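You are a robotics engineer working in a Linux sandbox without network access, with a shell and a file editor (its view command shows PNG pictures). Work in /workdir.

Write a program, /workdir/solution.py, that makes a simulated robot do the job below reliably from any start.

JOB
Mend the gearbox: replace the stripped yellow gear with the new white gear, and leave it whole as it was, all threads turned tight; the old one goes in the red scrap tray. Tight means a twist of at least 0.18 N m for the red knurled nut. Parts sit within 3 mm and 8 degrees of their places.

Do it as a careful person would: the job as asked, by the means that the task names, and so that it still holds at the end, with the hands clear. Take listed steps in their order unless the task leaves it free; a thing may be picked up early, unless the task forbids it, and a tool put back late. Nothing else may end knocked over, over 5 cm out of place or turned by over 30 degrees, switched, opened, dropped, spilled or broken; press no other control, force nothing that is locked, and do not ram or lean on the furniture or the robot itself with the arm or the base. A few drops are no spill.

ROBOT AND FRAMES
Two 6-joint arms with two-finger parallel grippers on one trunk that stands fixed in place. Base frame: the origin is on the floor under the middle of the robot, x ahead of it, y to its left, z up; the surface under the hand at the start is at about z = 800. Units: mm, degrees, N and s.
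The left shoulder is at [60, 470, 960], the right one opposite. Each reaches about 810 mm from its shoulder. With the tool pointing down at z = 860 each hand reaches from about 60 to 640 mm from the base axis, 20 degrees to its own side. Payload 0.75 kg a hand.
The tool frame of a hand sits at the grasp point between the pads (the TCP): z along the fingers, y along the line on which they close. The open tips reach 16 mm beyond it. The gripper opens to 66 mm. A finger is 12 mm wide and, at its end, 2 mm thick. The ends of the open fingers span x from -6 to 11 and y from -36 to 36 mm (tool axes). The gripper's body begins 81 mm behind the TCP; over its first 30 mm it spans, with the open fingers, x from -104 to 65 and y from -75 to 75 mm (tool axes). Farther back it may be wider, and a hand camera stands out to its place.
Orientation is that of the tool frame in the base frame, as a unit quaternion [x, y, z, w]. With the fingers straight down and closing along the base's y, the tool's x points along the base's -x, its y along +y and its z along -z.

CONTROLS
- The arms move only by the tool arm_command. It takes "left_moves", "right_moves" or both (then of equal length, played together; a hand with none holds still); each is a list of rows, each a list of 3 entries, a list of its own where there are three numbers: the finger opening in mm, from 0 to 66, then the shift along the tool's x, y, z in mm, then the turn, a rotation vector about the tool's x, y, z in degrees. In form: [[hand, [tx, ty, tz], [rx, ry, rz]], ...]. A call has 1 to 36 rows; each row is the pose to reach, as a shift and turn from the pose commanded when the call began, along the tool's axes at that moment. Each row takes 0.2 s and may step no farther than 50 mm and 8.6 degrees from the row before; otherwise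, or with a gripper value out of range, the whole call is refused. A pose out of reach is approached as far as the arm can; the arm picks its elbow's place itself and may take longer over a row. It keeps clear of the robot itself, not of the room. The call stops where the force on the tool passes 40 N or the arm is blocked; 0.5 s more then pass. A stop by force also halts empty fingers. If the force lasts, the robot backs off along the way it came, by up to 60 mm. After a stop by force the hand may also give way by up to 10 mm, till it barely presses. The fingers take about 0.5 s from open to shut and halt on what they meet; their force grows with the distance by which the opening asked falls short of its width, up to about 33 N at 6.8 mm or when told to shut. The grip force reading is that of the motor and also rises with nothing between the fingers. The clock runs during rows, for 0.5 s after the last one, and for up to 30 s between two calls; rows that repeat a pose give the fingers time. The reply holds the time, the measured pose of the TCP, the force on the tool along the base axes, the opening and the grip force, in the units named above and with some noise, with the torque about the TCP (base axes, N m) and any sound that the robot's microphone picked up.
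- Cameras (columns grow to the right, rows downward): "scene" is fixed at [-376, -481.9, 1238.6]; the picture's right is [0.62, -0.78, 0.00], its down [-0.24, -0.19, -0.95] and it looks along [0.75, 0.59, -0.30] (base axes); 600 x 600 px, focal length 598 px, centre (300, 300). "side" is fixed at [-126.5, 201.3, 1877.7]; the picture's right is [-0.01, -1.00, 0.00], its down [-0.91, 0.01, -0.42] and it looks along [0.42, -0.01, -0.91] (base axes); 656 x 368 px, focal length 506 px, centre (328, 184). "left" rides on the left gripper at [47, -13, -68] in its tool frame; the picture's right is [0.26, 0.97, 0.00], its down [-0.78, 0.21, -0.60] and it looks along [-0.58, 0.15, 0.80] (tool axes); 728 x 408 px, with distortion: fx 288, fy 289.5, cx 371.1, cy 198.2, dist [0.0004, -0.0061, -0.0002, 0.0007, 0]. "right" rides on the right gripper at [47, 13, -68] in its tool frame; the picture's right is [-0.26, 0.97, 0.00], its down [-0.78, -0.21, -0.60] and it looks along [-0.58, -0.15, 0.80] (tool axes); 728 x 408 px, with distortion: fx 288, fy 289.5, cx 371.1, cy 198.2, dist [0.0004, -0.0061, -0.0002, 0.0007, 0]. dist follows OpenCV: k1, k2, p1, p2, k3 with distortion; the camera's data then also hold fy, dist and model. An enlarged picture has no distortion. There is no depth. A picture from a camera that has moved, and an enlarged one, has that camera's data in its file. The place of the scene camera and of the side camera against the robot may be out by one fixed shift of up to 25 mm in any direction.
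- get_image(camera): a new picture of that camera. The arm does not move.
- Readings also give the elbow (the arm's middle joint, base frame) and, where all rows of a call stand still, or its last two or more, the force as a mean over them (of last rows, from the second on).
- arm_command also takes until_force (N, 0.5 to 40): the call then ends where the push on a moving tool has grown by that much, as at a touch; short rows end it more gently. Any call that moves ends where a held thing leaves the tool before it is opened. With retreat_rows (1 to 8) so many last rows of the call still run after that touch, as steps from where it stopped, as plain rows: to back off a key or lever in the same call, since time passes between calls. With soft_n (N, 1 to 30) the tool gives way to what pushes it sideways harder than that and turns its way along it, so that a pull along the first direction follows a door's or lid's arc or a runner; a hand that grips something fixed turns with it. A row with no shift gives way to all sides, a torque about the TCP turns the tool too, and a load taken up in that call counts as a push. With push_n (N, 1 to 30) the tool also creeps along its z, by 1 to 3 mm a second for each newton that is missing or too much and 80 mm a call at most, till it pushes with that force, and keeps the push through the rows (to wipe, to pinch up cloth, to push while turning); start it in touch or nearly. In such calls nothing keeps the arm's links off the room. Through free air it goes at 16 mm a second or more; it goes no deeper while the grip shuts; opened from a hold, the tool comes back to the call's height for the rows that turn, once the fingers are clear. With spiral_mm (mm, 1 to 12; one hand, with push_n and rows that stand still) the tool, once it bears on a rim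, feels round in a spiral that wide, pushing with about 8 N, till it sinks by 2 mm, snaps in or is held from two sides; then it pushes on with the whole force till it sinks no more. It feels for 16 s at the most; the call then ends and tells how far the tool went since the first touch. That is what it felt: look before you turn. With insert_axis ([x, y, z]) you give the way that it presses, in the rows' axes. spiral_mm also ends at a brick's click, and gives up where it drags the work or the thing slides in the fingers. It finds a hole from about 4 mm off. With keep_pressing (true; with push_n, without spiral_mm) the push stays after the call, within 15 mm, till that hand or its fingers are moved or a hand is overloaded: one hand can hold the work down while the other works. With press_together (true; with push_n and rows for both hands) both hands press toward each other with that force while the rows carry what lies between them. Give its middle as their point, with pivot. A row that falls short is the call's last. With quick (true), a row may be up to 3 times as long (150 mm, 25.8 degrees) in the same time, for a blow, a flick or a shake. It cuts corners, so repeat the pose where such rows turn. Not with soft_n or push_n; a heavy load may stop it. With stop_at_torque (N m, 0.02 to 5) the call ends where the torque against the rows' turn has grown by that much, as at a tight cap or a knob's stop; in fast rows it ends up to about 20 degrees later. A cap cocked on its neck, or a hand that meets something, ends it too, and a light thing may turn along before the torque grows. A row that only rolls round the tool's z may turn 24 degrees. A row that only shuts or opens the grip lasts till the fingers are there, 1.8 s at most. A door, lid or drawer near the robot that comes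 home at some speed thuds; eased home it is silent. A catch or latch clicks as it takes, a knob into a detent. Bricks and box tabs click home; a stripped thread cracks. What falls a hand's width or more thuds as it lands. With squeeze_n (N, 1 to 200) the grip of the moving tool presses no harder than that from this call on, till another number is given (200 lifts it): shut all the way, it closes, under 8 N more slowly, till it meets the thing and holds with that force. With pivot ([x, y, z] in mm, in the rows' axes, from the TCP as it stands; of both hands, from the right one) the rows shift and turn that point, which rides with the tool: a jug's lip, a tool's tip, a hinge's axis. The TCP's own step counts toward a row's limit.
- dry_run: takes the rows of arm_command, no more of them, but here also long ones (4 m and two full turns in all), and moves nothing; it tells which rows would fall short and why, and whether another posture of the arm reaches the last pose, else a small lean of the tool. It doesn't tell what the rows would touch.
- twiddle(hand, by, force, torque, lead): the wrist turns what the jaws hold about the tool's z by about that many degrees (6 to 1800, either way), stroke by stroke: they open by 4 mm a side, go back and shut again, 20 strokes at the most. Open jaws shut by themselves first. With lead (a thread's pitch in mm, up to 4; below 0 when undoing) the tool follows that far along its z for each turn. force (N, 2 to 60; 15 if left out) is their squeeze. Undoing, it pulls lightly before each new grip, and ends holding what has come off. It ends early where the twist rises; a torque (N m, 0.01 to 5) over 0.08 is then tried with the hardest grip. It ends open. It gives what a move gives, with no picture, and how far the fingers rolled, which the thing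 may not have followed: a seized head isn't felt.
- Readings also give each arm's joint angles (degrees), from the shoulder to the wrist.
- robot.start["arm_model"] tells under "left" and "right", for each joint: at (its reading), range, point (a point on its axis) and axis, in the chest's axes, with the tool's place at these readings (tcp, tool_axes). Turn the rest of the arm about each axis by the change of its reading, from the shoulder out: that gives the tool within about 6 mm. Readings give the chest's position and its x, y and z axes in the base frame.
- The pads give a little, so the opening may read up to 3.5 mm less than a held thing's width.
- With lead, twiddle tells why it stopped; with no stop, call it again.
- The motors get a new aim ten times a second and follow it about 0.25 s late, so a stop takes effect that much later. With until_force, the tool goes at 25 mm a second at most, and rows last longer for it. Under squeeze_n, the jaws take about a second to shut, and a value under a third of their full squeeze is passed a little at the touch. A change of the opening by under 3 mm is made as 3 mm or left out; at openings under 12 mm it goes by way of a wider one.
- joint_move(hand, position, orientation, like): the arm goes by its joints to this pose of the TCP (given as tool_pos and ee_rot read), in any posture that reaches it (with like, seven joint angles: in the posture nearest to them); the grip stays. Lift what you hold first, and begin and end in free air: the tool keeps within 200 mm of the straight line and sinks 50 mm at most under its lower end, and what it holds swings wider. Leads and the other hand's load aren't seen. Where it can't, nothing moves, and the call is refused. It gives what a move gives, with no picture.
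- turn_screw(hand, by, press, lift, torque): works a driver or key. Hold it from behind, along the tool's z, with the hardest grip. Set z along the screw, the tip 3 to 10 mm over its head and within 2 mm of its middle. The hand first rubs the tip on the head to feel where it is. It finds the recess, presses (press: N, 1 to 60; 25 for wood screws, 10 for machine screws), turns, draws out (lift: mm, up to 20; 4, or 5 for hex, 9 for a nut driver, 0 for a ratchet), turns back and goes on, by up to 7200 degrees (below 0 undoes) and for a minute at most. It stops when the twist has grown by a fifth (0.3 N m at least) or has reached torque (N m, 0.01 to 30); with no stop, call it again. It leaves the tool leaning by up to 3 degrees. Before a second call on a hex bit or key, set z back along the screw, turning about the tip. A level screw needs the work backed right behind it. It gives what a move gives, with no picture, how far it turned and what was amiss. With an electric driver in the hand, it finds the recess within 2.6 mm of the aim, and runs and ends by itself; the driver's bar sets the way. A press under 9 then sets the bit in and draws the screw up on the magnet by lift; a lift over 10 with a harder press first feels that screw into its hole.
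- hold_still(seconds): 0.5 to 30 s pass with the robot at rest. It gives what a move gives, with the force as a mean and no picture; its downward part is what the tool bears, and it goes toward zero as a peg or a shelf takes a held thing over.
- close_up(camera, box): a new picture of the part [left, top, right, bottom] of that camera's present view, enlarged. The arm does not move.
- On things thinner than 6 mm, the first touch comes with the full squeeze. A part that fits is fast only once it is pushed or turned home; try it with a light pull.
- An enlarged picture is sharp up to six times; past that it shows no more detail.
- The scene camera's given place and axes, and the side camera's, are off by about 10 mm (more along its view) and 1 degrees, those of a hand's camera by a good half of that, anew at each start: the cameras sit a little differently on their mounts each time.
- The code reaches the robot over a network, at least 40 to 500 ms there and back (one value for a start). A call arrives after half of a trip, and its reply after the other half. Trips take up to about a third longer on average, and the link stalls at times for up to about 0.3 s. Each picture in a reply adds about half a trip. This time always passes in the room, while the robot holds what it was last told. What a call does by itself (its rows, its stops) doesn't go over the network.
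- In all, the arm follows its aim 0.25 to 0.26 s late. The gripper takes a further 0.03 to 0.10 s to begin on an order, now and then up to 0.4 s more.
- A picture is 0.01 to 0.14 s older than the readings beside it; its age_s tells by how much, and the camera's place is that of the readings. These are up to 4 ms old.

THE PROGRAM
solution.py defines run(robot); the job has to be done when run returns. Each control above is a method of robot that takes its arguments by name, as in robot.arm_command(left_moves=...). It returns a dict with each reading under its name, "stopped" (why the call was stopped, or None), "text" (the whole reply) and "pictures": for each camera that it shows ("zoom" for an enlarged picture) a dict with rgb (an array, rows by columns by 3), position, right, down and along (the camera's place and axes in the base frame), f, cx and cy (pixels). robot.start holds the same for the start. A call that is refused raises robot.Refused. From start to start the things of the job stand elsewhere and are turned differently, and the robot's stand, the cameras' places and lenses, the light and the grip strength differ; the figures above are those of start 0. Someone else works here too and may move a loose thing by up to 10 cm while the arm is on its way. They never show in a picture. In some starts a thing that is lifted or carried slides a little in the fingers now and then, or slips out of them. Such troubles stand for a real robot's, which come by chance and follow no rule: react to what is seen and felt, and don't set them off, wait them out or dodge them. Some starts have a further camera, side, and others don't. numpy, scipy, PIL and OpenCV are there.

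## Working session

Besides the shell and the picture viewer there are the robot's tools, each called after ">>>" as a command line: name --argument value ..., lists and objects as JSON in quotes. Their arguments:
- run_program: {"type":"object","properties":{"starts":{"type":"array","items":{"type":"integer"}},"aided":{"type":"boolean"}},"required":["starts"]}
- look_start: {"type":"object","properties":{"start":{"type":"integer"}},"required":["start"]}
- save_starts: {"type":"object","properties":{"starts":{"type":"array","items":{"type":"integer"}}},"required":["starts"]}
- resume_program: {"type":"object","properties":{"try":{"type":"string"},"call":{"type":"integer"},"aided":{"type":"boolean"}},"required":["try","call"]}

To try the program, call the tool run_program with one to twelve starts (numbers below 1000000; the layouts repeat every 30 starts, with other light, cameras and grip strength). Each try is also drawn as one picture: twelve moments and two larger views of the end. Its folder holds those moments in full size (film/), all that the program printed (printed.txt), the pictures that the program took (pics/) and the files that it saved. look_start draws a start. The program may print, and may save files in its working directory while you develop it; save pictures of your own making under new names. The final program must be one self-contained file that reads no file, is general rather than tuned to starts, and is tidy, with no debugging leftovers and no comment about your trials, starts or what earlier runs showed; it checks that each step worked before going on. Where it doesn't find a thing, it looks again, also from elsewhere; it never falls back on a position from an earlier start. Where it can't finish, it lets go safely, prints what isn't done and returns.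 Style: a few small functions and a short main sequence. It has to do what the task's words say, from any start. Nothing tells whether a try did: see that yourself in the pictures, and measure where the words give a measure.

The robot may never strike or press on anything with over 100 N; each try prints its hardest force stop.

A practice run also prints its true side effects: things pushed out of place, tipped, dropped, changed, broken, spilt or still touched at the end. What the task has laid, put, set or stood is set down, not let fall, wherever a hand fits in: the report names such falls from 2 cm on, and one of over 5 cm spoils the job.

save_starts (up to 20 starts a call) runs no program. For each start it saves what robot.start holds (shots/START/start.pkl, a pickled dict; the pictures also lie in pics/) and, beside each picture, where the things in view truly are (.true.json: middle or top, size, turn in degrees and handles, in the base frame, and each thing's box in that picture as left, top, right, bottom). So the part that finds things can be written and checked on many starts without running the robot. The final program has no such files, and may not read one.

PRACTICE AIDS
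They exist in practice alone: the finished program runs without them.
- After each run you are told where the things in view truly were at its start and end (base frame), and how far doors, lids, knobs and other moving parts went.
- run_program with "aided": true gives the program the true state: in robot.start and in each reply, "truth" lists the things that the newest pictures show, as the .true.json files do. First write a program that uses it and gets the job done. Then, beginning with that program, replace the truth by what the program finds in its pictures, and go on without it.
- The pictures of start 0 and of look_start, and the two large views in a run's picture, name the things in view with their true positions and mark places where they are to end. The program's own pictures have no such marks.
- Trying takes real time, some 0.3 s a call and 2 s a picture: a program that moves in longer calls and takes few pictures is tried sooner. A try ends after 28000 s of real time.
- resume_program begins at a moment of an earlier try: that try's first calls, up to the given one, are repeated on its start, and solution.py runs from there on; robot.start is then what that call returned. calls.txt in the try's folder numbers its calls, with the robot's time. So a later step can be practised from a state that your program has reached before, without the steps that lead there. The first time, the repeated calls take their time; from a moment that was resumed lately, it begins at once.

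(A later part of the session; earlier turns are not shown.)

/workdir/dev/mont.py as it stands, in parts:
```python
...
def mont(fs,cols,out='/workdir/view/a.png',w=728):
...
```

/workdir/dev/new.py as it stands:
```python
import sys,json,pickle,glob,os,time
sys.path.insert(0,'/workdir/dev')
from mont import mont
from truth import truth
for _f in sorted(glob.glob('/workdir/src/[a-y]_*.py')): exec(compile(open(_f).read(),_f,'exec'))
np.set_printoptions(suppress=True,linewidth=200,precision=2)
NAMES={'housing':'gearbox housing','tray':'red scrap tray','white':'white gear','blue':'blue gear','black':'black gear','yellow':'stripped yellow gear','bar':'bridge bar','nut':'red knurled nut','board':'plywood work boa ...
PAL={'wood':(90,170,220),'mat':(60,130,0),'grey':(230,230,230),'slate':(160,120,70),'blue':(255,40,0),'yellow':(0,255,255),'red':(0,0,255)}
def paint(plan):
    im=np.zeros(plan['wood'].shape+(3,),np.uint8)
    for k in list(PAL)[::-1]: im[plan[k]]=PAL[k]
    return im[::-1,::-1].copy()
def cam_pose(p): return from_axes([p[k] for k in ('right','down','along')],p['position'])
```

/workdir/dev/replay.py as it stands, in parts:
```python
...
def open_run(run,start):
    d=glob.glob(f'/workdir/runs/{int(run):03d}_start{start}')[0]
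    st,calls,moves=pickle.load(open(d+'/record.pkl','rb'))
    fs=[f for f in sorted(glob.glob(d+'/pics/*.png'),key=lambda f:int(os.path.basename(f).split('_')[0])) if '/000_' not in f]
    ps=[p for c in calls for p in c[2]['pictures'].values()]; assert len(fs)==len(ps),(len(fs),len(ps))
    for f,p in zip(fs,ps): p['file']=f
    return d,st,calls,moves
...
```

```bash
cd /workdir && cat src/d_arm.py
```

```text
# ---------------------------------------------------------------- arms

JOINTS = [0, 1, 3, 4, 5, 6]
PLAY = np.array([0.27, 0.72, 0.5, 0.15, 0.24, 0.22])      # how far a joint's aim must lead it before it moves
WRIST, STRETCH = 200.0, 602.0       # from the tool back to the wrist; the most from shoulder to wrist
TRAVEL_Z, SWEEP = 938.0, 112.0      # the height at which the tool clears all parts; the radius of the turning hand
PITCHES = (10, 28, -6)
Shot = namedtuple('Shot', 'picture read width')


class Chain:
    """An arm's kinematics."""

    def __init__(self, model, chest):
        self.home = np.array(model['at'])[JOINTS]
        self.axes = unit(np.array(model['axis'])[JOINTS])
        self.points = np.array(model['point'])[JOINTS] + chest
        self.tool = from_axes(model['tool_axes'], np.add(model['tcp'], chest))
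        self.signs = np.r_[np.ones(5), np.sign(self.axes[5] @ self.tool[:3, 2])]     # the roll counts about the tool's z
        self.home, self.axes = self.home * self.signs, self.axes * self.signs[:, None]

    def forward(self, q):
        """The tool's pose and how it changes with each joint."""
        m, axes, points = np.eye(4), [], []
        for axis, point, angle in zip(self.axes, self.points, q - self.home):
            axes.append(m[:3, :3] @ axis)
            points.append(apply(m, point))
            m = m @ pose(point, axis * angle) @ pose(-point)
        m = m @ self.tool
        return m, np.c_[np.radians(np.cross(axes, m[:3, 3] - np.array(points))), axes].T

    def inverse(self, goal, q):
        q = np.array(q, float)
        for _ in range(40):
            m, slope = self.forward(q)
            step = np.linalg.solve(slope.T @ slope + 1e-3 * np.eye(6), slope.T @ gap_between(m, goal))
            q += step / max(1, np.abs(step).max() / 15)
            q[2] = max(q[2], 12)
            if np.abs(step).max() < 1e-3:
                break
        return q


class Arm:
    """One arm. Its joints have play and droop, and its hand leans and lies off from what the motors read."""

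    def __init__(self, robot, side):
        self.robot, self.side, self.sign, self.opening = robot, side, 1 if side == 'left' else -1, 66.0
        self.chain = Chain(robot.start['arm_model'][side], robot.start['chest position'])
        self.shoulder = self.chain.points[1]
        self.lean, self.rise, self.droop, self.trust = np.zeros(3), 0.0, np.zeros(6), 0.0
        self.eye, self.wood, self.levelled = None, WOOD, False
        self.load, self.held = None, None       # the part in the fingers and its pose in the tool's frame
        self.note(robot.start)
        self.aim = self.q.copy()

    def note(self, reply):
        turn = Rotation.from_quat(reply[self.side + '_ee_rot']).as_rotvec(degrees=True)
        self.read = pose(reply[self.side + '_tool_pos'], turn)
        self.width, self.twist = reply[self.side + '_grip_width'], -self.read[:3, 2] @ reply[self.side + '_moment']
        q = np.array(reply[self.side + '_joint angles'])[JOINTS] * self.chain.signs
        m, slope = self.chain.forward(q)
        w = 1 / np.repeat([0.1, 0.05], 3) ** 2
        self.q = q + np.linalg.solve(slope.T * w @ slope + np.eye(6) / 0.04 ** 2, slope.T * w @ gap_between(m, self.read))

    def heading(self, m):
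        """The direction from the shoulder to the wrist when the tool is at m."""
        x, y, _ = apply(m, (0, 0, -WRIST)) - self.shoulder
        return np.degrees(np.arctan2(y, x))

    def corrected(self, m, sign=1):
        lean = apply(spin(self.heading(m)), sign * self.lean)
        return pose(m[:3, 3] + (0, 0, sign * self.rise), lean) @ pose(turn=turn_of(m))

    @property
    def tool(self):
        return self.corrected(self.read)

    def level(self, housing):
        """Correct the hand's lean and height by a sight of the housing, which stands level on the board."""
        seen = inv(self.tool) @ housing
        self.lean += apply(spin(-self.heading(self.read)), np.degrees(np.cross(housing[:3, 2], (0, 0, 1))))
        self.rise += BOARD_Z - (self.tool @ seen)[2, 3]
        self.levelled = True
        return self.tool @ seen

    def slack(self, m):
        """How much reach is left with the tool at m."""
        return STRETCH - norm(apply(self.corrected(m, -1), (0, 0, -WRIST)) - self.shoulder)

    def within_reach(self, m):
        while self.slack(m) < 2:
            m = pose(apply(spin(self.heading(m)), (-3, 0, 0))) @ m
        return m

    def command(self, rows, aim, **options):
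        """Play rows that leave the joints aiming at `aim`; tells whether they ran to their end."""
        reply = self.robot.arm_command(**{self.side + '_moves': rows}, **options)
        self.note(reply)
        self.aim = aim
        if reply['stopped'] or np.abs(aim - self.q).max() > 6:
            self.aim, self.trust = self.q.copy(), 0.0
        if self.load and self.width < KINDS[self.load].width - 6:
            lost, self.load = self.load, None
            raise Missing(lost, self.tool @ self.held)
        return not reply['stopped']

    def send(self, aims):
        for k in range(0, len(aims), 36):
            start = inv(self.chain.forward(self.aim)[0])
            rows = [start @ self.chain.forward(q)[0] for q in aims[k:k + 36]]
            if not self.command([[self.opening, m[:3, 3].tolist(), turn_of(m).tolist()] for m in rows], aims[k:k + 36][-1]):
                return False
        return True

    def path_to(self, goal, step):
        """Joint angles along the straight way to a pose, and each step's share of it; long steps ease off at the end."""
        goal, start = self.corrected(goal, -1), self.chain.forward(self.q)[0]
        roll = np.clip(wrap(self.chain.inverse(goal, self.q)[5]), -172, 172) - self.q[5]
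        way = gap_between(start, goal @ spin(-roll))
        n = int(max(1, norm(way[:3]) / step, (norm(way[3:]) + abs(roll)) / 6) + 1)
        path, shares = [self.q], np.r_[np.arange(n), [n - 0.45, n - 0.12] if step > 9 else [], n] / n
        for k in shares[1:]:
            m = pose(start[:3, 3] + k * way[:3], k * way[3:]) @ pose(turn=turn_of(start)) @ spin(k * roll)
            path.append(self.chain.inverse(m, path[-1]))
        return np.array(path), np.diff(shares)

    def move(self, goal, step=25.0, free=True):
        """Go straight to a pose, each joint's aim leading it by its play. Moves in free air measure the droop."""
        path, shares = self.path_to(goal, step)
        lead = PLAY * np.clip(np.diff(path, axis=0) / shares[:, None] / 0.06, -1, 1)
        aims = [path[0] + lead[0], *(path[1:] + lead), *[path[-1] + lead[-1]] * 2, path[-1]]
        done = self.send([q + self.droop for q in aims])
        if done and free:
            self.trust = min(self.trust * np.exp(-np.abs(path[-1] - path[0])[:3].max() / 15) + 1, 3)
            self.droop += (np.abs(self.q - path[0]) > 0.05) * (path[-1] - self.q).clip(-2, 2) / (self.trust + 0.25)
        return done

    def settle(self, goal, within, tries=4):
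        for _ in range(tries):
            if norm(gap_between(self.tool, goal) * [1, 1, 0.7, 0.5, 0.5, 0.5]) > within:
                self.move(goal, 8)

    def travel(self, goal):
        """Up over the things on the bench, across, and down."""
        z = max(TRAVEL_Z, self.tool[2, 3], goal[2, 3])
        ways = [self.tool, goal] if norm(gap_between(self.tool, goal) * [1, 1, 0, 1, 1, 1]) > 15 else []
        for m in [up(z - m[2, 3]) @ m for m in ways] + [goal]:
            m = self.within_reach(m)
            if norm(gap_between(self.tool, m)) > 8 and not any(self.move(m) for _ in range(3)):
                raise Stuck(f'the {self.side} arm is blocked')

    def overview(self, pitch, y=170):
        """A high pose on the arm's own side whose picture's rows run along the bench."""
        return pose((250, self.sign * y, 1070), (0, -pitch, 0)) @ spin(-self.sign * 15) @ DOWN

    def facing(self, place, distance, yaw=0):
        """A pose from which the camera sees a place past the fingers and their load, from as steeply as it can."""
        outward, aside = spin(self.heading(place @ DOWN)), 0.5 * self.sign * bool(self.load)
        for swing in range(0, 60, 5):
            m = (pose(place[:3, 3]) @ outward @ pose(turn=(0, -swing, 0)) @ inv(outward) @ spin(yaw) @ DOWN
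                 @ pose(distance * np.array([0.22, aside, -1])) @ spin(self.sign * 15) @ pose(-self.eye[:3, 3]))
            if self.slack(m) > 15:
                break
        return m

    def rest(self):
        self.travel(flat(220, self.sign * 380, 1110) @ DOWN)

    def grip(self, opening):
        self.opening = opening
        self.command([[opening, [0, 0, 0], [0, 0, 0]]] * 2, self.aim)

    def release(self):
        name, self.load = self.load, None
        self.grip(KINDS[name].width + 19)
        return self.tool @ self.held

    def roll(self, angle, step=23.0, **options):
        n = int(abs(angle) / step) + 1
        rows = [[self.opening, [0, 0, 0], [0, 0, angle * k / n]] for k in range(1, n + 1)]
        return self.command(rows + rows[-1:] * 3, self.aim + [0, 0, 0, 0, 0, angle], **options)

    def mean_twist(self):
        return np.mean([self.roll(0) * self.twist for _ in range(3)])

    def shot(self, viewpoint=None):
        if viewpoint is not None:
            self.travel(viewpoint)
        return Shot(self.robot.get_image(camera=self.side)['pictures'][self.side], self.read, self.width)

    def calibrate(self, shots):
        """Find where the camera truly sits, from the fingers in its pictures, and how it shows the plywood."""
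        for picture, read, width in shots:
            view = View(picture, from_axes([picture[k] for k in ('right', 'down', 'along')], picture['position']))
            shifts = lattice(span(16, 1.4), span(12, 1.4), span(18, 2)) @ view.at[:3, :3].T
            share, tool = find([view], finger_edges(width), [read], shifts, (8, 8, 8, 0.3, 0.3, 0.3), 3)
            if share > 0.85:
                self.eye, self.wood = inv(tool) @ view.at, view.balance()
                return
        raise Stuck(f'the {self.side} camera does not show its fingers')

    def view(self, shot):
        tool = self.corrected(shot.read)
        view = View(shot.picture, tool @ self.eye, self.wood).block(tool, finger_solids(shot.width))
        view.shot = shot
        return view

    def close_up(self, view, shape, place):
        pixels = view.project(apply(place, shape.edges[:, :3]))
        box = np.r_[(pixels.min(0) - 22).clip(0, view.size - 40), (pixels.max(0) + 22).clip(40, view.size)]
        picture = self.robot.close_up(camera=self.side, box=box.astype(int).tolist())['pictures']['zoom']
        return self.view(view.shot._replace(picture=picture))

    def look(self, viewpoint=None):
        """A picture, with the fingers and what they hold left out; it also shows how that lies in them now."""
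        view = self.view(self.shot(viewpoint))
        if self.load:
            kind = KINDS[self.load]
            for half, leans in ((4, [0]), (14, span(18, 6))):
                shifts = lattice(span(half, 1), span(1, 1), span(half, 1)) @ self.tool[:3, :3].T
                guesses = [self.tool @ pose((0, 0, 12), (0, lean, 0)) @ up(-12) @ self.held for lean in leans]
                share, place = measure(self, view, kind, guesses, shifts, 4)
                if share > 0.6:
                    self.held = inv(self.tool) @ place
                    break
            view.block(self.tool @ self.held, kind.shape.solids)
        return view


def measure(arm, view, kind, guesses, shifts, tilt):
    """Fit a part near some guesses, with an enlarged picture too if it is round; a round part keeps their yaw."""
    guess = guesses[len(guesses) // 2]
    views = [view, arm.close_up(view, kind.shape, guess)] if kind.pitch else [view]
    places = [m @ spin(yaw) for m in guesses for yaw in (np.arange(0, kind.pitch, 2.5) if kind.pitch else span(4, 2))]
    share, place = find(views, kind.shape, places, shifts, (6, 6, 6, tilt if kind.pitch else 0.2, tilt, 5))
    return share, place @ spin(-yaw_of(inv(guess) @ place) if kind.pitch else 0)
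```

```bash
cd /workdir && cat src/e_job.py
```

```text
# ---------------------------------------------------------------- the bench and finding things on it

class Bench:
    """Where the things were last seen."""

    def __init__(self, robot):
        self.arms = [Arm(robot, 'left'), Arm(robot, 'right')]
        self.loose = {}
        self.mounted = {name: KINDS[name].seat for name in ('black', 'yellow', 'blue', 'bar', 'nut')}
        self.board, self.ends = None, []      # ends: how far the free mat goes on beyond the board, either way
        self.blocked = np.zeros((0, 3))       # spots that turned out not to be free

    def place(self, name):
        return self.loose['housing'] @ self.mounted[name] if name in self.mounted else self.loose[name]

    def put(self, name, place, mounted=False):
        """Note where a part is: on the bench, or, in the housing's frame, on its shaft."""
        (self.loose if mounted else self.mounted).pop(name, None)
        (self.mounted if mounted else self.loose)[name] = place

    def holder(self):
        return next((arm for arm in self.arms if arm.load), None)

    def call(self, arm):
        """Make room for an arm."""
        for other in self.arms:
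            if other is not arm:
                other.rest()
        return arm

    def gearbox(self):
        shape = Shape().add(KINDS['housing'].shape, np.eye(4))
        for name, place in self.mounted.items():
            part = KINDS[name].shape
            shape.add(part if name == 'bar' else Shape(*part.solids), place)
        return shape

    def obstacles(self, but):
        """Points on all that a hand or a part must keep clear of."""
        points = [apply(self.place(name), KINDS[name].shape.edges[::3, :3])
                  for name in [*self.loose, *self.mounted] if name != but]
        wall = lattice(self.ends, span(120, 15), np.arange(0, 280, 15))
        return np.concatenate(points + [apply(self.board, wall), self.blocked])

    def within(self, place):
        """Whether a place lies in the stretch of the bench where the job is done."""
        x, y, _ = apply(inv(self.board), place[:3, 3])
        return self.ends[0] + 25 < x < self.ends[1] - 25 and abs(y) < 190

    def ground(self, place):
        """The height of the board or the mat under a place."""
        return BOARD_Z - BOARD_THICKNESS * (beyond(KINDS['board'], apply(inv(self.board), place[:3, 3])) > 0)


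def nearest_yaw(spot, kind, last):
    """A colour spot turned, as far as the thing's symmetry allows, like the thing's last place."""
    return spot @ spin(180 * round(wrap(yaw_of(last) - yaw_of(spot)) / 180) if not kind.pitch else yaw_of(last))


def sight_housing(bench, arm, view, guess, half):
    """Fit the gearbox near a guess and level the arm by it."""
    shifts = lattice(span(half, max(1, half / 8)), span(half, max(1, half / 8)), span(0.7 * half, 3))
    places, tilt = [guess @ spin(yaw) for yaw in span(half / 2, 2)], 1 if arm.levelled else 4
    share, place = find([view], bench.gearbox(), places, shifts, (10, 10, 10, tilt, tilt, 4))
    if share < 0.5:
        return False
    place = arm.level(place)
    bench.loose['housing'] = flat(*apply(place, (0, 0, 70))[:2], BOARD_Z, yaw_of(place))
    return True


def sight(bench, arm, view, name, near, radius):
    """Find a thing that stands within a radius of a place, by its colour and then by its edges."""
    kind = KINDS[name]
    for score, spot in colour_spots([view], kind, near[2, 3], near, radius):
        spot = nearest_yaw(spot, kind, near)
        if name == 'housing':
            if sight_housing(bench, arm, view, facing_blue(view, spot) if 'blue' in bench.mounted else spot, 16):
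                return True
        elif name == 'tray':
            if score > 0.95:
                bench.loose[name] = spot
                return True
        else:
            share, place = measure(arm, view, kind, [spot], lattice(span(6, 1), span(6, 1), span(9, 3)), 2)
            if share > 0.5:
                bench.loose[name] = flat(*place[:3, 3], yaw_of(place))
                return True
    return False


def facing_blue(view, spot):
    """A colour spot of the housing, turned so that its x axis points to the blue gear."""
    blue = [view.colours(apply(spot, lattice(x + span(25, 2), span(30, 2), 58)))['blue'].sum() for x in (35, -35)]
    return spot @ spin(180 * (blue[1] > blue[0]))


def candidates(bench, name, views):
    """The places on the bench that look most like a thing in any of some views."""
    spots = [spot for view in views for spot in colour_spots([view], KINDS[name], BOARD_Z, bench.board, 600)]
    return sorted((spot for spot in spots if bench.within(spot[1])), key=lambda spot: -spot[0])


def look_at(bench, arm, name, spot):
    """Have a closer look at a spot for a thing."""
    viewpoint = arm.facing(up(20) @ spot, 260 if name in ('housing', 'tray') else 200)
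    return sight(bench, arm, arm.look(viewpoint), name, spot, 50)


def make_sure(bench, arm, name, views):
    """Go and look at what looks like a thing in some views."""
    return any(look_at(bench, arm, name, nearest_yaw(spot, KINDS[name], bench.loose.get(name, spot)))
               for _, spot in candidates(bench, name, views)[:2])


def hunt(bench, name, arms=None):
    """Look for a thing from more and more viewpoints."""
    last = bench.loose.get(name, bench.board)
    for arm in arms or [bench.holder()] * bool(bench.holder()) or sorted(bench.arms, key=lambda a: -a.slack(last @ DOWN)):
        viewpoints = [arm.facing(last, 300, yaw) for yaw in (0, -50 * arm.sign)]
        for viewpoint in viewpoints + [arm.overview(pitch, y) for y in (170, 20) for pitch in PITCHES]:
            if make_sure(bench, arm, name, [bench.call(arm).look(viewpoint)]):
                return
    raise Stuck(f'the {name} cannot be found')


def map_board(bench, views):
    """Find the board, and how far the mat is clear across its whole width beyond each end."""
    boards = colour_spots(views, KINDS['board'], BOARD_Z, flat(350, 0, 0), 300)
    if not boards:
        raise Stuck('the board cannot be found')
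    bench.board, bench.ends = boards[0][1], []
    for way in (-1, 1):
        for reach in range(320, 700, 10):
            line = apply(bench.board, lattice(way * reach, span(85, 5), -BOARD_THICKNESS))
            if np.any([view.colours(line)['mat'] for view in views], 0).mean() < 0.85:
                break
        bench.ends.append(way * (reach - 5))


def align(bench, arm):
    """Correct the hand's yaw: seen from a second place, the housing has to stand where it stood."""
    first, start = bench.place('housing'), arm.tool
    if sight(bench, arm, arm.look(pose((0, 120 * arm.sign, 0)) @ start), 'housing', first, 30):
        way, off = gap_between(start, arm.tool)[:3], gap_between(first, bench.place('housing'))[:3]
        arm.lean[2] += np.clip(np.degrees(np.cross(way, off)[2] / (way @ way)), -8, 8)
        bench.loose['housing'] = pose(start[:3, 3]) @ spin(arm.lean[2]) @ pose(-start[:3, 3]) @ first


def survey(bench):
    """Calibrate both arms and map the board with what stands on it."""
    views = []
    for arm in bench.arms:
        shots = [bench.call(arm).shot(arm.overview(pitch)) for pitch in PITCHES]
        arm.calibrate(shots)
        rough = views + [arm.view(shot) for shot in shots]
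        map_board(bench, rough)
        if not make_sure(bench, arm, 'housing', rough):
            hunt(bench, 'housing', [arm])
        align(bench, arm)
        views += [arm.view(shot) for shot in shots]
    map_board(bench, views)
    for name in ('tray', 'white'):
        score, bench.loose[name] = (candidates(bench, name, views) or [(0, bench.board)])[0]
        if score < 1:
            hunt(bench, name)
    return True


# ---------------------------------------------------------------- choosing hands, grips and spots

Goal = namedtuple('Goal', 'what place')       # what: 'seat', 'tray' or 'ground'


def headroom(bench, name, place):
    """How far the hand must be able to lift a part from a place."""
    above = (inv(bench.place('housing')) @ place)[:3, 3]
    return max(96 - above[2], 15) if norm(above[:2]) < 40 else 30


def best_turn(bench, arm, name, place, grip, obstacles, lift=None):
    """The cost and the tool pose of the best way to hold a part at a place; a round part may be turned at will."""
    kind, best = KINDS[name], (np.inf, None)
    hand, lift = hand_shape(kind.width + 19), up(lift or headroom(bench, name, place))
    for yaw in range(0, 360, 15) if kind.pitch else (0,):
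        tool = place @ spin(yaw) @ grip
        slack, roll = arm.slack(lift @ tool), abs(wrap(yaw_of(tool @ DOWN) - arm.heading(tool)))
        if slack > 1 and roll < 165 and slack < 350:
            room = hand.clearance(apply(inv(tool), obstacles))
            cost = 100 / (room - 3) + 40 / min(slack, 40) + tilt_of(tool @ DOWN) / 4 + (roll / 100) ** 2
            best = min(best, (cost, tool), key=lambda b: b[0]) if room > 5 else best
    return best


def ways_to_hold(bench, name, place, obstacles):
    """Cost, arm, grip and tool pose for each arm and grip that can have a part at a place."""
    ways = [(*best_turn(bench, arm, name, place, grip, obstacles), arm, grip)
            for arm in bench.arms for grip in KINDS[name].grips]
    return [way for way in ways if way[0] < np.inf]


def ways_to_start(bench, name, obstacles):
    arm = bench.holder()
    return [(0, arm.tool, arm, inv(arm.held))] if arm else ways_to_hold(bench, name, bench.place(name), obstacles)


def route(bench, name, ways, place, obstacles):
    """The cheapest of some ways to hold a part that also serves at another place: cost, tool pose and arm."""
    routes = [(cost + best_turn(bench, arm, name, place, grip, obstacles)[0], tool, arm) for cost, tool, arm, grip in ways]
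    return min(routes, key=lambda r: r[0], default=(np.inf, None, None))


def free_spots(bench, name, obstacles):
    """Places where a part would lie flat and apart from the other things, nearest to the housing first."""
    kind, spots = KINDS[name], []
    for yaw in (0,) if kind.pitch else (0, 90, 180, 270):
        along, across, _ = np.abs(apply(spin(yaw), kind.size))
        for x, y, _ in lattice(np.arange(bench.ends[0] + SWEEP, bench.ends[1] - SWEEP, 12), span(84 - across, 12), 0):
            spot = bench.board @ flat(x, y, 0, yaw)
            spot[2, 3] = bench.ground(spot)
            if abs(abs(x) - 300) > along + 14 and beyond(kind, apply(inv(spot), obstacles)).min() > 24:
                spots.append(spot)
    return sorted(spots, key=lambda spot: norm(spot[:2, 3] - bench.place('housing')[:2, 3]))


def ground_goal(bench, name, onward=None):
    """A good spot to put a part on; with `onward`, one from which a hand can take it on to there."""
    obstacles = bench.obstacles(name)
    starts = ways_to_start(bench, name, obstacles)
    ends = ways_to_hold(bench, name, onward, obstacles) if onward is not None else []
    best, tried = (np.inf, None), 0
    for spot in free_spots(bench, name, obstacles):
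        cost = route(bench, name, starts, spot, obstacles)[0] + norm(spot[:2, 3] - bench.place('housing')[:2, 3]) / 60
        if onward is not None and cost < np.inf:
            cost += route(bench, name, ends, spot, obstacles)[0]
        best, tried = min(best, (cost, spot), key=lambda b: b[0]), tried + (cost < np.inf)
        if tried > 60:
            break
    if best[1] is None:
        raise Stuck(f'no hand can bring the {name} to a free spot')
    return Goal('ground', best[1])


# ---------------------------------------------------------------- handling parts

def lookout(arm, tool):
    """A pose over a tool pose from which the camera sees what lies under it; a held bar is turned across."""
    across = np.copysign(90, wrap(yaw_of(tool @ DOWN) - arm.heading(tool))) if arm.load == 'bar' else 0
    return flat(*tool[:2, 3], TRAVEL_Z, -across) @ pose(turn=turn_of(tool)) @ pose((10 * (not across), 0, 0))


def check_housing(bench, arm, tool):
    """Look down on the gearbox from over a tool pose and measure it anew."""
    view = arm.look(lookout(arm, tool))
    last = bench.place('housing')
    if not (sight_housing(bench, arm, view, last, 5) or sight(bench, arm, view, 'housing', last, 130)):
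        raise Missing('housing')
    if norm(gap_between(last, bench.place('housing'))) > 25:
        raise Missing()
    return arm.view(view.shot)


def check_mounted(bench, arm, name, tool):
    """Measure how high over its seat a part sits on its shaft."""
    kind = KINDS[name]
    view = check_housing(bench, arm, tool)
    seat = bench.place('housing') @ kind.seat
    shifts = lattice(span(2, 1), span(2, 1), np.arange(-2, kind.tips[0] - kind.seat[2, 3] + 3, 1.5))
    share, place = measure(arm, view, kind, [seat], shifts, 2)
    off = gap_between(seat, place)
    if share < 0.45 or norm(off[:2]) > 3:
        bench.put(name, flat(*seat[:2, 3], BOARD_Z, yaw_of(seat)))
        raise Missing(name)
    bench.put(name, up(off[2] * (off[2] > 2.5)) @ kind.seat, mounted=True)
    return off[2]


def reach_round(bench, arm, name, tool):
    """Bring the open fingers round a part, looking on the way; `tool` is the grip on it where it was last seen."""
    grip = inv(bench.place(name)) @ tool
    arm.opening = KINDS[name].width + 19
    if name in bench.mounted:
        check_mounted(bench, arm, name, tool)
    else:
        for z in (TRAVEL_Z, tool[2, 3] + 35):
            last = bench.place(name)
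            if not sight(bench, arm, arm.look(up(z - (last @ grip)[2, 3]) @ last @ grip), name, last, 130):
                raise Missing(name)
            if norm(gap_between(last, bench.place(name))) > 25:
                raise Missing()
    tool = bench.place(name) @ grip
    arm.settle(arm.within_reach(up(min(20, headroom(bench, name, bench.place(name)))) @ tool), 2.5, 2)
    arm.settle(tool, 1.3)


def take(bench, arm, name, tool):
    """Grip a part and lift it clear."""
    reach_round(bench, bench.call(arm), name, tool)
    place = bench.place(name)
    arm.grip(0)
    if abs(arm.width - KINDS[name].width) > 4:
        arm.grip(KINDS[name].width + 19)
        raise Missing()
    arm.load, arm.held = name, inv(arm.tool) @ place
    bench.put(name, place)
    clear = up(headroom(bench, name, place)) @ arm.tool
    arm.move(clear, 5, free=False)
    arm.settle(clear, 2.5, 2)


def holding_pose(bench, arm, place):
    tool = best_turn(bench, arm, arm.load, place, inv(arm.held), bench.obstacles(arm.load))[1]
    if tool is None:
        raise Missing()
    return tool


def rests_on(view, kind, place, goal, inner, outer):
    """Whether a band round a part's footprint shows the tray's floor, or bare board or mat, as its goal asks."""
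    spots = lattice(span(100, 3), span(100, 3), 0)
    out = beyond(kind, spots)
    seen = {k: v.sum() for k, v in view.colours(apply(place, spots[(out > inner) & (out < outer)])).items()}
    return (seen['red'] if goal.what == 'tray' else max(seen['wood'], seen['mat'])) >= 0.85 * sum(seen.values())


def set_down(bench, arm, goal):
    """Put the held part on the board, the mat or the tray's floor, and see that it lies there."""
    name, kind = arm.load, KINDS[arm.load]
    tool = holding_pose(bench, arm, goal.place)
    place = tool @ arm.held
    if not rests_on(arm.look(lookout(arm, tool)), kind, place, goal, -99, 8):
        if goal.what == 'tray':
            raise Missing('tray')
        bench.blocked = np.r_[bench.blocked, [place[:3, 3]]]
        raise Missing()
    tool = place @ inv(arm.held)
    arm.travel(up(28) @ tool)
    arm.move(up(-4) @ tool, 4, free=False)
    bench.put(name, up(goal.place[2, 3] - (arm.tool @ arm.held)[2, 3]) @ arm.release())
    arm.move(up(35) @ arm.tool, 8)
    view = arm.look()
    if not sight(bench, arm, view, name, bench.place(name), 40):
        raise Missing(name)
    if goal.what == 'tray' and not rests_on(view.block(bench.place(name), kind.shape.solids), kind, place, goal, 5, 14):
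        raise Missing('tray')


def feel_onto(arm, seat, tip):
    """Touch down on a shaft's tip till the held part's bore slips over it; `seat` is the part's pose at that height."""
    bias = np.zeros(2)
    for k in range(10):
        probe = bias + (k > 3) * 1.2 * np.array([np.cos(2.4 * k), np.sin(2.4 * k)])
        arm.move(pose((*probe, -tip - 2)) @ seat @ inv(arm.held), 1.5, free=False)
        off = gap_between(seat, arm.tool @ arm.held)
        if off[2] < -tip:
            return True
        bias = (bias - 0.5 * (off[:2] - probe + bias)).clip(-4, 4)
    return False


def slip_on(bench, arm, goal):
    """Put the held part over its shaft, down to its seat or its thread; if it won't go, put it down for a new grip."""
    name, kind = arm.load, KINDS[arm.load]
    tool = holding_pose(bench, arm, goal.place)
    turn = inv(goal.place) @ tool @ arm.held
    check_housing(bench, arm, tool)
    seat = bench.place('housing') @ kind.seat @ turn
    tips = [up(tip - kind.seat[2, 3]) @ seat for tip in kind.tips]
    arm.travel(up(12) @ tips[0] @ inv(arm.held))
    arm.settle(up(4) @ tips[0] @ inv(arm.held), 1.2)
    if not all(feel_onto(arm, tip, 1 if name == 'nut' else 2) for tip in tips):
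        arm.move(up(12) @ tips[0] @ inv(arm.held), 4, free=False)
        set_down(bench, arm, ground_goal(bench, name, goal.place))
        raise Missing()
    off, lowest = gap_between(seat, arm.tool @ arm.held), NUT_RISE * (name == 'nut')
    arm.move(pose((*off[:2] / 2, lowest - 3)) @ seat @ inv(arm.held), 4, free=False)
    arm.release()
    bench.put(name, kind.seat, mounted=True)
    arm.move(up(headroom(bench, name, seat)) @ arm.tool, 8)
    if check_mounted(bench, arm, name, tool) > lowest + (1.7 if name == 'nut' else 2.5):
        raise Missing()


def goal_of(bench, name, what):
    if what == 'seat':
        return Goal(what, bench.place('housing') @ KINDS[name].seat)
    return Goal(what, up(TRAY_FLOOR) @ bench.place('tray')) if what == 'tray' else ground_goal(bench, name)


def carry(bench, name, what):
    """Carry a part to its goal, or else to a spot from which the other hand can; tells whether it is there."""
    goal, obstacles = goal_of(bench, name, what), bench.obstacles(name)
    starts = ways_to_start(bench, name, obstacles)
    if route(bench, name, starts, goal.place, obstacles)[0] == np.inf:
        goal = ground_goal(bench, name, goal.place)
    _, tool, arm = route(bench, name, starts, goal.place, obstacles)
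    if not arm.load:
        take(bench, arm, name, tool)
    if goal.what == 'tray' and not look_at(bench, arm, 'tray', bench.place('tray')):
        raise Missing('tray')
    put_down = slip_on if goal.what == 'seat' else set_down
    put_down(bench, arm, goal if goal.what == 'ground' else goal_of(bench, name, what))
    return goal.what == what


def persist(bench, attempt, *args):
    """Repeat an attempt till it works, looking for whatever goes missing or slips from the fingers."""
    for _ in range(12):
        try:
            if attempt(bench, *args):
                return
        except Missing as missing:
            name, place = missing.name, missing.place
            if place is not None and norm(gap_between(goal_of(bench, name, 'seat').place, place)[:2]) < 5:
                bench.put(name, KINDS[name].seat, mounted=True)
            elif name:
                if place is not None:
                    bench.put(name, flat(*place[:2, 3], BOARD_Z, yaw_of(place)))
                hunt(bench, name)
    raise Stuck('it does not work, try after try')


# ---------------------------------------------------------------- the nut

STROKE = 280.0
TIGHT = 0.23        # N m: the twist asked for, with a margin for the reading's noise


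def hand_on_nut(bench):
    """Bring open fingers upright round the nut; returns their arm, their place and the nut's height over its seat."""
    seat, obstacles = goal_of(bench, 'nut', 'seat').place, bench.obstacles('nut')
    ways = [(*best_turn(bench, arm, 'nut', seat, *grips(19.5, pad=0), obstacles, 5), arm) for arm in bench.arms]
    _, tool, arm = min(ways, key=lambda way: way[0])
    if tool is None:
        raise Stuck('no hand reaches the nut')
    arm.opening = 38
    height = check_mounted(bench, bench.call(arm), 'nut', tool)
    tool = goal_of(bench, 'nut', 'seat').place @ inv(seat) @ tool
    arm.move(arm.within_reach(up(12) @ tool), 10)
    arm.settle(tool, 1.2)
    return arm, tool[:3, 3], height


def stroke(arm, centre, angle, step=23.0, **options):
    """Go back with open fingers, grip the nut and turn it; tells whether it turned all the way."""
    arm.grip(38)
    arm.roll(-np.sign(angle) * STROKE / 2 - arm.q[5])
    arm.settle(flat(*centre, yaw_of(arm.tool @ DOWN)) @ DOWN, 1.2)
    arm.grip(0)
    return abs(arm.width - KINDS['nut'].width) < 3 and arm.roll(angle, step, **options)


def strokes_for(height):
    return range(int(height / NUT_LEAD * 360 / STROKE + 3))


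def unscrew(bench):
    """Break the nut loose and run it off its thread; tells whether it is off."""
    arm, centre, height = hand_on_nut(bench)
    stroke(arm, centre, -25, 5)
    free = all(stroke(arm, centre, -STROKE, stop_at_torque=0.17) for _ in strokes_for(NUT_RISE - height))
    arm.grip(45)
    return free and check_mounted(bench, arm, 'nut', arm.tool) > NUT_RISE - 1.5


def tighten(bench):
    """Run the nut down till it bears, then turn on in small steps; tells whether it is down and tight."""
    arm, centre, height = hand_on_nut(bench)
    arm.roll(12)
    idle, twist = arm.mean_twist(), 0.0
    if not all(stroke(arm, centre, STROKE, 9, stop_at_torque=0.12) for _ in strokes_for(height + 1)):
        for _ in range(8):
            arm.roll(4)
            twist = max(twist, arm.mean_twist() - idle)
            if twist > TIGHT + 0.06:
                break
    arm.grip(45)
    return twist > TIGHT and check_mounted(bench, arm, 'nut', arm.tool) < 1.7


# ---------------------------------------------------------------- the job

def let_go(bench):
    """Set down what is still held and take the hands away."""
    for action in (lambda: bench.holder() and persist(bench, carry, bench.holder().load, 'ground'),
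                   *[arm.rest for arm in bench.arms]):
        try:
            action()
        except (Stuck, Missing, bench.arms[0].robot.Refused) as error:
            print('could not clear away:', error)


def run(robot):
    bench = Bench(robot)
    steps = [('find the parts', survey), ('undo the nut', unscrew),
             ('put the nut aside', carry, 'nut', 'ground'), ('put the bar aside', carry, 'bar', 'ground'),
             ('put the blue gear aside', carry, 'blue', 'ground'), ('scrap the yellow gear', carry, 'yellow', 'tray'),
             ('fit the white gear', carry, 'white', 'seat'), ('refit the blue gear', carry, 'blue', 'seat'),
             ('refit the bar', carry, 'bar', 'seat'), ('put the nut on', carry, 'nut', 'seat'), ('tighten the nut', tighten)]
    for k, (text, *step) in enumerate(steps):
        try:
            persist(bench, *step)
            print('done:', text)
        except (Stuck, robot.Refused) as error:
            print(f'stopped: {error}. Not done:', '; '.join(text for text, *_ in steps[k:]))
            break
    let_go(bench)
```

```bash
cd /workdir && cat src/z_debug.py; cat dev/replay.py dev/txt.py dev/mv.py dev/sub.py; ls runs | tail -30
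```

```text
# ---------------------------------------------------------------- DEBUG (dev builds only)
import pickle, time, traceback
np.set_printoptions(suppress=True, precision=1, linewidth=220)
TRUE_NAMES = {'housing':'gearbox housing','tray':'red scrap tray','white':'white gear','blue':'blue gear','black':'black gear','yellow':'stripped yellow gear','bar':'bridge bar','nut':'red knurled nut'}
DBG = {'calls': [], 'truth': {}, 'depth': 0, 'bench': None, 'hook': None}
def P(m): return '(%.1f %.1f %.1f y%.1f t%.1f)' % (*m[:3, 3], yaw_of(m), min(tilt_of(m), 180 - tilt_of(m)))
import builtins
def log(*a, short=False):
    line = ' '.join(str(x) for x in ('%3d' % len(DBG['calls']), ' ' * DBG['depth'], *a))
    if DBG['hook']: return DBG.get('quiet') or builtins.print(line)
    open('log.txt', 'a').write(line + '\n')
    if short: builtins.print(line[:110])
def print(*a): log(*a, short=not str(a[0]).startswith('done'))
def true_of(name):
    t = DBG['truth'].get(TRUE_NAMES.get(name))
    return '' if not t else 'T(%d %d %d y%d t%d @%d)' % (*t['centre'][:2], t['foot_top_z'][0], t['yaw'], t['tilt'], t['call'])
class Recorder:
    def __init__(self, robot):
        self.robot, self.start, self.Refused = robot, robot.start, robot.Refused
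    def __getattr__(self, name):
        def call(**kw):
            r = getattr(self.robot, name)(**kw)
            DBG['calls'].append((name, kw, {**r, 'pictures': {c: {k: v for k, v in p.items() if k != 'rgb'} for c, p in (r.get('pictures') or {}).items()}}))
            DBG['last'] = r
            for t in r.get('truth') or []: DBG['truth'][t['name']] = {**t, 'call': len(DBG['calls'])}
            if r.get('stopped'): log('STOPPED', str(r['stopped'])[:150], short='torque grew' not in str(r['stopped']))
            return r
        return call
def traced(owner, name, before=None, after=None):
    f = owner[name] if isinstance(owner, dict) else getattr(owner, name)
    def g(*a, **k):
        if before: log(name, before(*a, **k)); DBG['depth'] += 1
        try: r = f(*a, **k)
        except Missing as e:
            if before: log('MISSING', e.name, [(x.name, x.lineno) for x in traceback.extract_tb(e.__traceback__) if x.name != 'g'][-2:], short=True)
            raise
        finally: DBG['depth'] -= bool(before)
        if after: log(name, '->', after(r, *a, **k))
        return r
    owner.__setitem__(name, g) if isinstance(owner, dict) else setattr(owner, name, g)
G = globals()
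def name_of(shape): return next((n for n, k in KINDS.items() if k.shape is shape and n not in ('black', 'yellow')), 'box')
def _found(r, views, shape, places, *a, **k):
    if DBG['hook']: DBG['hook'](views, shape, r)
    return '%s %.2f %s d%s' % (name_of(shape), r[0], P(r[1]), gap_between(places[len(places) // 2], r[1])[:3])
def force(arm):
    r = next(c[2] for c in DBG['calls'][::-1] if c[0] == 'arm_command')
    return 'F%s M%.2f w%.1f' % (np.array(r[arm.side + '_wrist_force']), arm.twist, arm.width)
traced(G, 'find', after=_found)
_spots = colour_spots
def colour_spots(views, kind, z, near=None, radius=0):
    r = _spots(views, kind, z, near, radius)
    if radius != 600: log('spots', kind.colour, *['%.2f%s' % (s, np.int32([*m[:2, 3], yaw_of(m)])) for s, m in r])
    return r
traced(G, 'candidates', after=lambda r, b, name, v: name + ' ' + ' '.join('%.2f%s' % (s, np.int32([*m[:2, 3], yaw_of(m)])) for s, m in r[:5]))
traced(G, 'hunt', lambda b, name, *a: name, lambda r, b, name, *a: P(b.place(name)) + true_of(name))
traced(G, 'survey', after=lambda r, b: 'board %s ends %s' % (P(b.board), b.ends) + ''.join(' %s %s%s' % (n, P(m), true_of(n)) for n, m in b.loose.items()))
traced(G, 'take', lambda b, arm, name, tool: '%s %s tool %s %s' % (name, arm.side, P(tool), true_of(name)), lambda r, b, arm, name, tool: force(arm))
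traced(G, 'reach_round', after=lambda r, b, arm, name, tool: 'part %s tool %s %s' % (P(b.place(name)), P(arm.tool), true_of(name)))
traced(G, 'set_down', lambda b, arm, goal: '%s %s %s' % (arm.load, goal.what, P(goal.place)))
traced(G, 'slip_on', lambda b, arm, goal: arm.load)
traced(G, 'check_mounted', after=lambda r, b, arm, name, tool: '%s %.1f %s %s' % (name, r, true_of(name), true_of('housing')))
traced(G, 'feel_onto', lambda arm, seat, tip: DBG.update(seat=seat) or 'off %s' % gap_between(seat, arm.tool @ arm.held), lambda r, *a: DBG.update(seat=None) or r)
traced(Arm, 'level', after=lambda r, arm, h: '%s lean %s rise %.1f' % (arm.side, arm.lean, arm.rise))
traced(Arm, 'mean_twist', after=lambda r, arm: '%.2f j5 %.1f' % (r, arm.q[5]))
traced(G, 'align', after=lambda r, b, arm: '%s yaw %.1f housing %s %s' % (arm.side, arm.lean[2], P(b.place('housing')), true_of('housing')))
traced(G, 'look_at', after=lambda r, b, arm, name, spot: '%s %s %s %s' % (name, r, P(b.loose.get(name, spot)), true_of(name)))
traced(G, 'tighten', lambda b: '', lambda r, b: r)
traced(G, 'unscrew', lambda b: '', lambda r, b: r)
traced(Arm, 'release', after=lambda r, arm: P(r))
_move, _roll, _look = Arm.move, Arm.roll, Arm.look
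def move(arm, goal, step=25.0, free=True):
    q0 = arm.q.copy(); p = arm.path_to(goal, step)[0]; r = _move(arm, goal, step, free); e = gap_between(arm.tool, goal)
    DBG.setdefault('moves', []).append((arm.side, q0, p[-2], p[-1], arm.q.copy(), arm.droop.copy(), len(p), free, e))
    if DBG.get('seat') is not None: log('touch', gap_between(DBG['seat'], arm.tool @ arm.held), force(arm))
    elif not free or norm(e[:3]) > 10: log('move err', -e, force(arm), 'slack %.0f' % arm.slack(goal))
    return r
def roll(arm, angle, step=23.0, **o):
    r = _roll(arm, angle, step, **o)
    if arm.opening == 0 and abs(angle) > 5: log('roll %.0f j5 %.1f' % (angle, arm.q[5]), P(arm.tool), force(arm))
    return r
def look(arm, *a):
    h = arm.held; r = _look(arm, *a)
    if arm.load: log('held', arm.load, P(arm.held), 'change', gap_between(h, arm.held))
    return r
Arm.move, Arm.roll, Arm.look = move, roll, look
_run = run
def run(robot):
    t0 = time.time()
    try: _run(Recorder(robot))
    finally:
        print('calls', len(DBG['calls']), 'pictures', sum(c[0] != 'arm_command' for c in DBG['calls']), 'real %.0f s' % (time.time() - t0), 'cpu %.0f' % time.process_time())
        if not DBG['hook']: pickle.dump(({k: v for k, v in robot.start.items() if k != 'pictures'}, DBG['calls'], DBG.get('moves')), open('record.pkl', 'wb'))
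"""replay.py RUN START [calls to draw...] : re-run the current src on a recorded run"""
from new import *
import new
def open_run(run,start):
    d=glob.glob(f'/workdir/runs/{int(run):03d}_start{start}')[0]
    st,calls,moves=pickle.load(open(d+'/record.pkl','rb'))
    fs=[f for f in sorted(glob.glob(d+'/pics/*.png'),key=lambda f:int(os.path.basename(f).split('_')[0])) if '/000_' not in f]
    ps=[p for c in calls for p in c[2]['pictures'].values()]; assert len(fs)==len(ps),(len(fs),len(ps))
    for f,p in zip(fs,ps): p['file']=f
    return d,st,calls,moves
class Fake:
    class Refused(Exception): pass
    def __init__(s,run,start,upto=9999):
        s.d,s.start,s.calls,_=open_run(run,start); s.k=0; s.upto=upto
    def __getattr__(s,name):
        def call(**kw):
            if s.k>=min(len(s.calls),s.upto) or s.calls[s.k][0]!=name: raise EOFError('diverged at %d'%s.k)
            r=s.calls[s.k][2]; s.k+=1
            for c,p in r['pictures'].items():
                p['rgb']=cv2.imread(p['file'])[...,::-1].copy()
            return r
        return call
def overlay(view,shape,place,s=1):
    im=(view.shot.picture['rgb'] if hasattr(view,'shot') else np.uint8(view.rgb))[...,::-1].copy(); im[view.clear==0]=im[view.clear==0]*.6+40
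    im=cv2.resize(im,None,fx=s,fy=s,interpolation=cv2.INTER_CUBIC)
    p,px,n=view.edges(shape,place)
    if len(p):
        g,st=view.match(px,n,1.5)
        for u,gg,ss in zip(px,g,st): cv2.circle(im,tuple(np.round(((u+.5)*s-.5)*8).astype(int).tolist()),7,(0,255,0) if abs(gg)<1 and ss>.065 else (255,0,255),-1,cv2.LINE_AA,3)
    return im
def replay(run,start,hook=None,upto=9999,quiet=False):
    G=dict()
    for f in sorted(glob.glob('/workdir/src/*.py')): exec(compile(open(f).read(),f,'exec'),G)
    fake=Fake(run,start,upto); G['DBG']['hook']=lambda *a:hook and hook(fake.k,G,*a)
    G['DBG']['quiet']=quiet
    try: G['run'](fake)
    except EOFError as e: print(e)
    return G
if __name__=='__main__':
    want=[int(a) for a in sys.argv[3:]]; ims=[]
    def hook(k,G,views,shape,r):
        if k in want:
            for v in views:
                im=overlay(v,shape,r[1]); cv2.putText(im,'%d %.2f'%(k,r[0]),(5,400),0,.6,(0,255,255),2); ims.append(im)
    replay(sys.argv[1],sys.argv[2],hook,max(want) if want else 9999,quiet=bool(want))
    if ims: mont(ims,2)
# txt.py RUN START calls... : compact view of recorded calls
from replay import *
d,s0,calls,moves=open_run(*sys.argv[1:3])
for k in map(int,sys.argv[3:]):
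    n,kw,r=calls[k-1]
    side='left' if 'left_moves' in kw else 'right'
    if n!='arm_command': print(k,n); continue
    rows=kw[side+'_moves']
    print(k,side,len(rows),'rows last',rows[-1][0],np.round(rows[-1][1],1),np.round(rows[-1][2],1),'| t',r['t'],'pos',r[side+'_tool_pos'],'F',r[side+'_wrist_force'],'M',r[side+'_moment'],'w',r[side+'_grip_width'],'gf',r[side+'_gripper_force'],r['stopped'] and r['stopped'][:60],[l for l in r['text'].split('\n') if 'sound' in l.lower() or 'hear' in l.lower()])
# mv.py RUN START a b : per-call joint aims vs readings
from replay import *
d,s0,calls,moves=open_run(*sys.argv[1:3]); a,b=map(int,sys.argv[3:5])
np.set_printoptions(precision=2,suppress=True,linewidth=220,sign=' ',floatmode='fixed')
prev=None
for k,m in enumerate(moves):
    side,q0,p2,p1,q,dr,n,free,e=m
    if a<=k<b:
        gap=(q0-prev[4]) if prev is not None and prev[0]==side else q0*0
        print(k,side[0],'creep',gap[[0,1,2,4]],'want',(p1-q0)[[0,1,2,4]],'got',(q-q0)[[0,1,2,4]],'droop',dr[[0,1,2,4]],'err',-e[:3].round(1))
    prev=m
def sub(f,a,b):
    f='/workdir/src/'+f; s=open(f).read(); assert s.count(a)>=1,(f,a); open(f,'w').write(s.replace(a,b))
def between(f,a,b,new):
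    f='/workdir/src/'+f; s=open(f).read(); i=s.index(a); j=s.index(b,i) if b else len(s); open(f,'w').write(s[:i]+new+s[j:])
009_start0
010_start0
011_start0
012_start0
012_start20
013_start0
014_start0
015_start0
016_start0
017_start0
018_start0
018_start20
019_start0
019_start20
020_start1
020_start2
020_start20
020_start4
021_start1
021_start10
021_start11
021_start12
021_start13
021_start14
021_start3
021_start5
021_start6
021_start7
021_start8
021_start9
```

```bash
cd /workdir && grep -n -i "tray\|spots red" runs/021_start5/log.txt | head -30; echo; sed -n '/^ *9[5-9] \|^10[0-9] /p' runs/021_start7/log.txt | head -40
```

```text
24: 28  candidates -> tray 1.27[ 356 -192   92] 1.26[ 356 -192   88] 0.57[ 354 -186    0] 0.54[ 362 -200    0] 0.31[ 344 -186    0]
26: 28  survey -> board (334.0 44.0 809.0 y90.0 t0.0) ends [-665, 315] housing (319.0 25.7 809.0 y-73.1 t0.0)T(321 26 809 y-73 t0 @28) tray (356.0 -192.0 809.0 y92.0 t0.0)T(359 -189 809 y-90 t0 @28) white (312.0 206.0 809.0 y0.0 t0.0)T(316 211 809 y-4 t0 @28)
63:121   spots red 1.28[396 186   0]
109:176  spots red 0.82[ 334 -194    0]
110:176  look_at -> tray False (356.0 -192.0 809.0 y92.0 t0.0) T(359 -189 809 y-90 t0 @176)
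111:176  hunt tray
114:180   candidates -> tray 0.85[ 352 -194    0]
117:184   spots red 0.80[ 334 -194    0]
118:184   look_at -> tray False (356.0 -192.0 809.0 y92.0 t0.0) T(359 -189 809 y-90 t0 @184)
121:188   candidates -> tray 0.88[ 358 -192   88]
124:192   spots red 0.79[ 338 -194    0]
125:192   look_at -> tray False (356.0 -192.0 809.0 y92.0 t0.0) T(359 -189 809 y-90 t0 @192)
128:196   candidates -> tray 0.31[ 346 -188    0]
131:200   spots red 0.75[ 352 -194    0]
132:200   look_at -> tray False (356.0 -192.0 809.0 y92.0 t0.0) T(359 -189 809 y-90 t0 @200)
135:204   candidates -> tray 0.60[ 352 -196   92]
138:208   spots red 0.81[ 334 -190    0]
139:208   look_at -> tray False (356.0 -192.0 809.0 y92.0 t0.0) T(359 -189 809 y-90 t0 @208)
142:212   candidates -> tray 
145:215   candidates -> tray 1.24[ 358 -190   92]
148:219   spots red 0.79[ 336 -194    0]
149:219   look_at -> tray False (356.0 -192.0 809.0 y92.0 t0.0) T(359 -189 809 y-90 t0 @219)
152:223   candidates -> tray 0.73[ 364 -190    0]
155:227   spots red 0.80[ 346 -194    0]
156:227   look_at -> tray False (356.0 -192.0 809.0 y92.0 t0.0) T(359 -189 809 y-90 t0 @227)
159:231   candidates -> tray 0.65[ 350 -192    0]
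162:235   spots red 0.77[ 352 -192    0]
163:235   look_at -> tray False (356.0 -192.0 809.0 y92.0 t0.0) T(359 -189 809 y-90 t0 @235)
164:235  stopped: the tray cannot be found. Not done: scrap the yellow gear; fit the white gear; refit the blue gear; refit the bar; put the nut on; tighten the nut

 95   find -> box 0.94 (329.2 1.9 809.0 y-100.0 t0.5) d[-0.6  0.  -0. ]
 95   level -> right lean [ 1.5  2.1 -0. ] rise -0.2
 96   find -> nut 0.94 (330.6 1.8 896.2 y-103.4 t0.1) d[0.2 0.1 6.2]
 96   check_mounted -> nut 6.2 T(333 -7 896 y-166 t0 @96) T(333 -7 809 y-101 t0 @96)
 96  unscrew -> True
 96  done: undo the nut
 96  take nut left tool (330.4 1.7 915.7 y80.0 t0.0) T(333 -7 896 y-166 t0 @96)
102   find -> box 0.74 (327.2 -4.7 809.4 y-101.2 t0.7) d[-3.2 -6.4  0.4]
102   level -> left lean [ 4.   3.2 -5.3] rise -3.8
103   find -> nut 0.53 (326.0 -12.0 898.0 y-90.8 t1.2) d[-1.3 -5.8  8. ]
103   MISSING nut [('reach_round', 965), ('check_mounted', 955)]
103  hunt nut
108   candidates -> nut 0.74[378  16   0] 0.72[ 298 -140    0] 0.71[ 300 -224    0]
```

```bash
cd /workdir/dev && cat > pic.py <<'E'
# pic.py RUN START calls... : show recorded pictures of those calls
from replay import *
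d,s0,calls,moves=open_run(*sys.argv[1:3]); ims=[]
for k in map(int,sys.argv[3:]):
    for p in calls[k-1][2]['pictures'].values():
        im=cv2.imread(p['file']); cv2.putText(im,str(k),(5,400),0,.6,(0,255,255),2); ims.append(im)
mont(ims,2)
E
python pic.py 21 5 175 176 183 184 && cp ../view/a.png ../view/b.png && python replay.py 21 7 96 102 103 | tail -3
```

```text
diverged at 103
```

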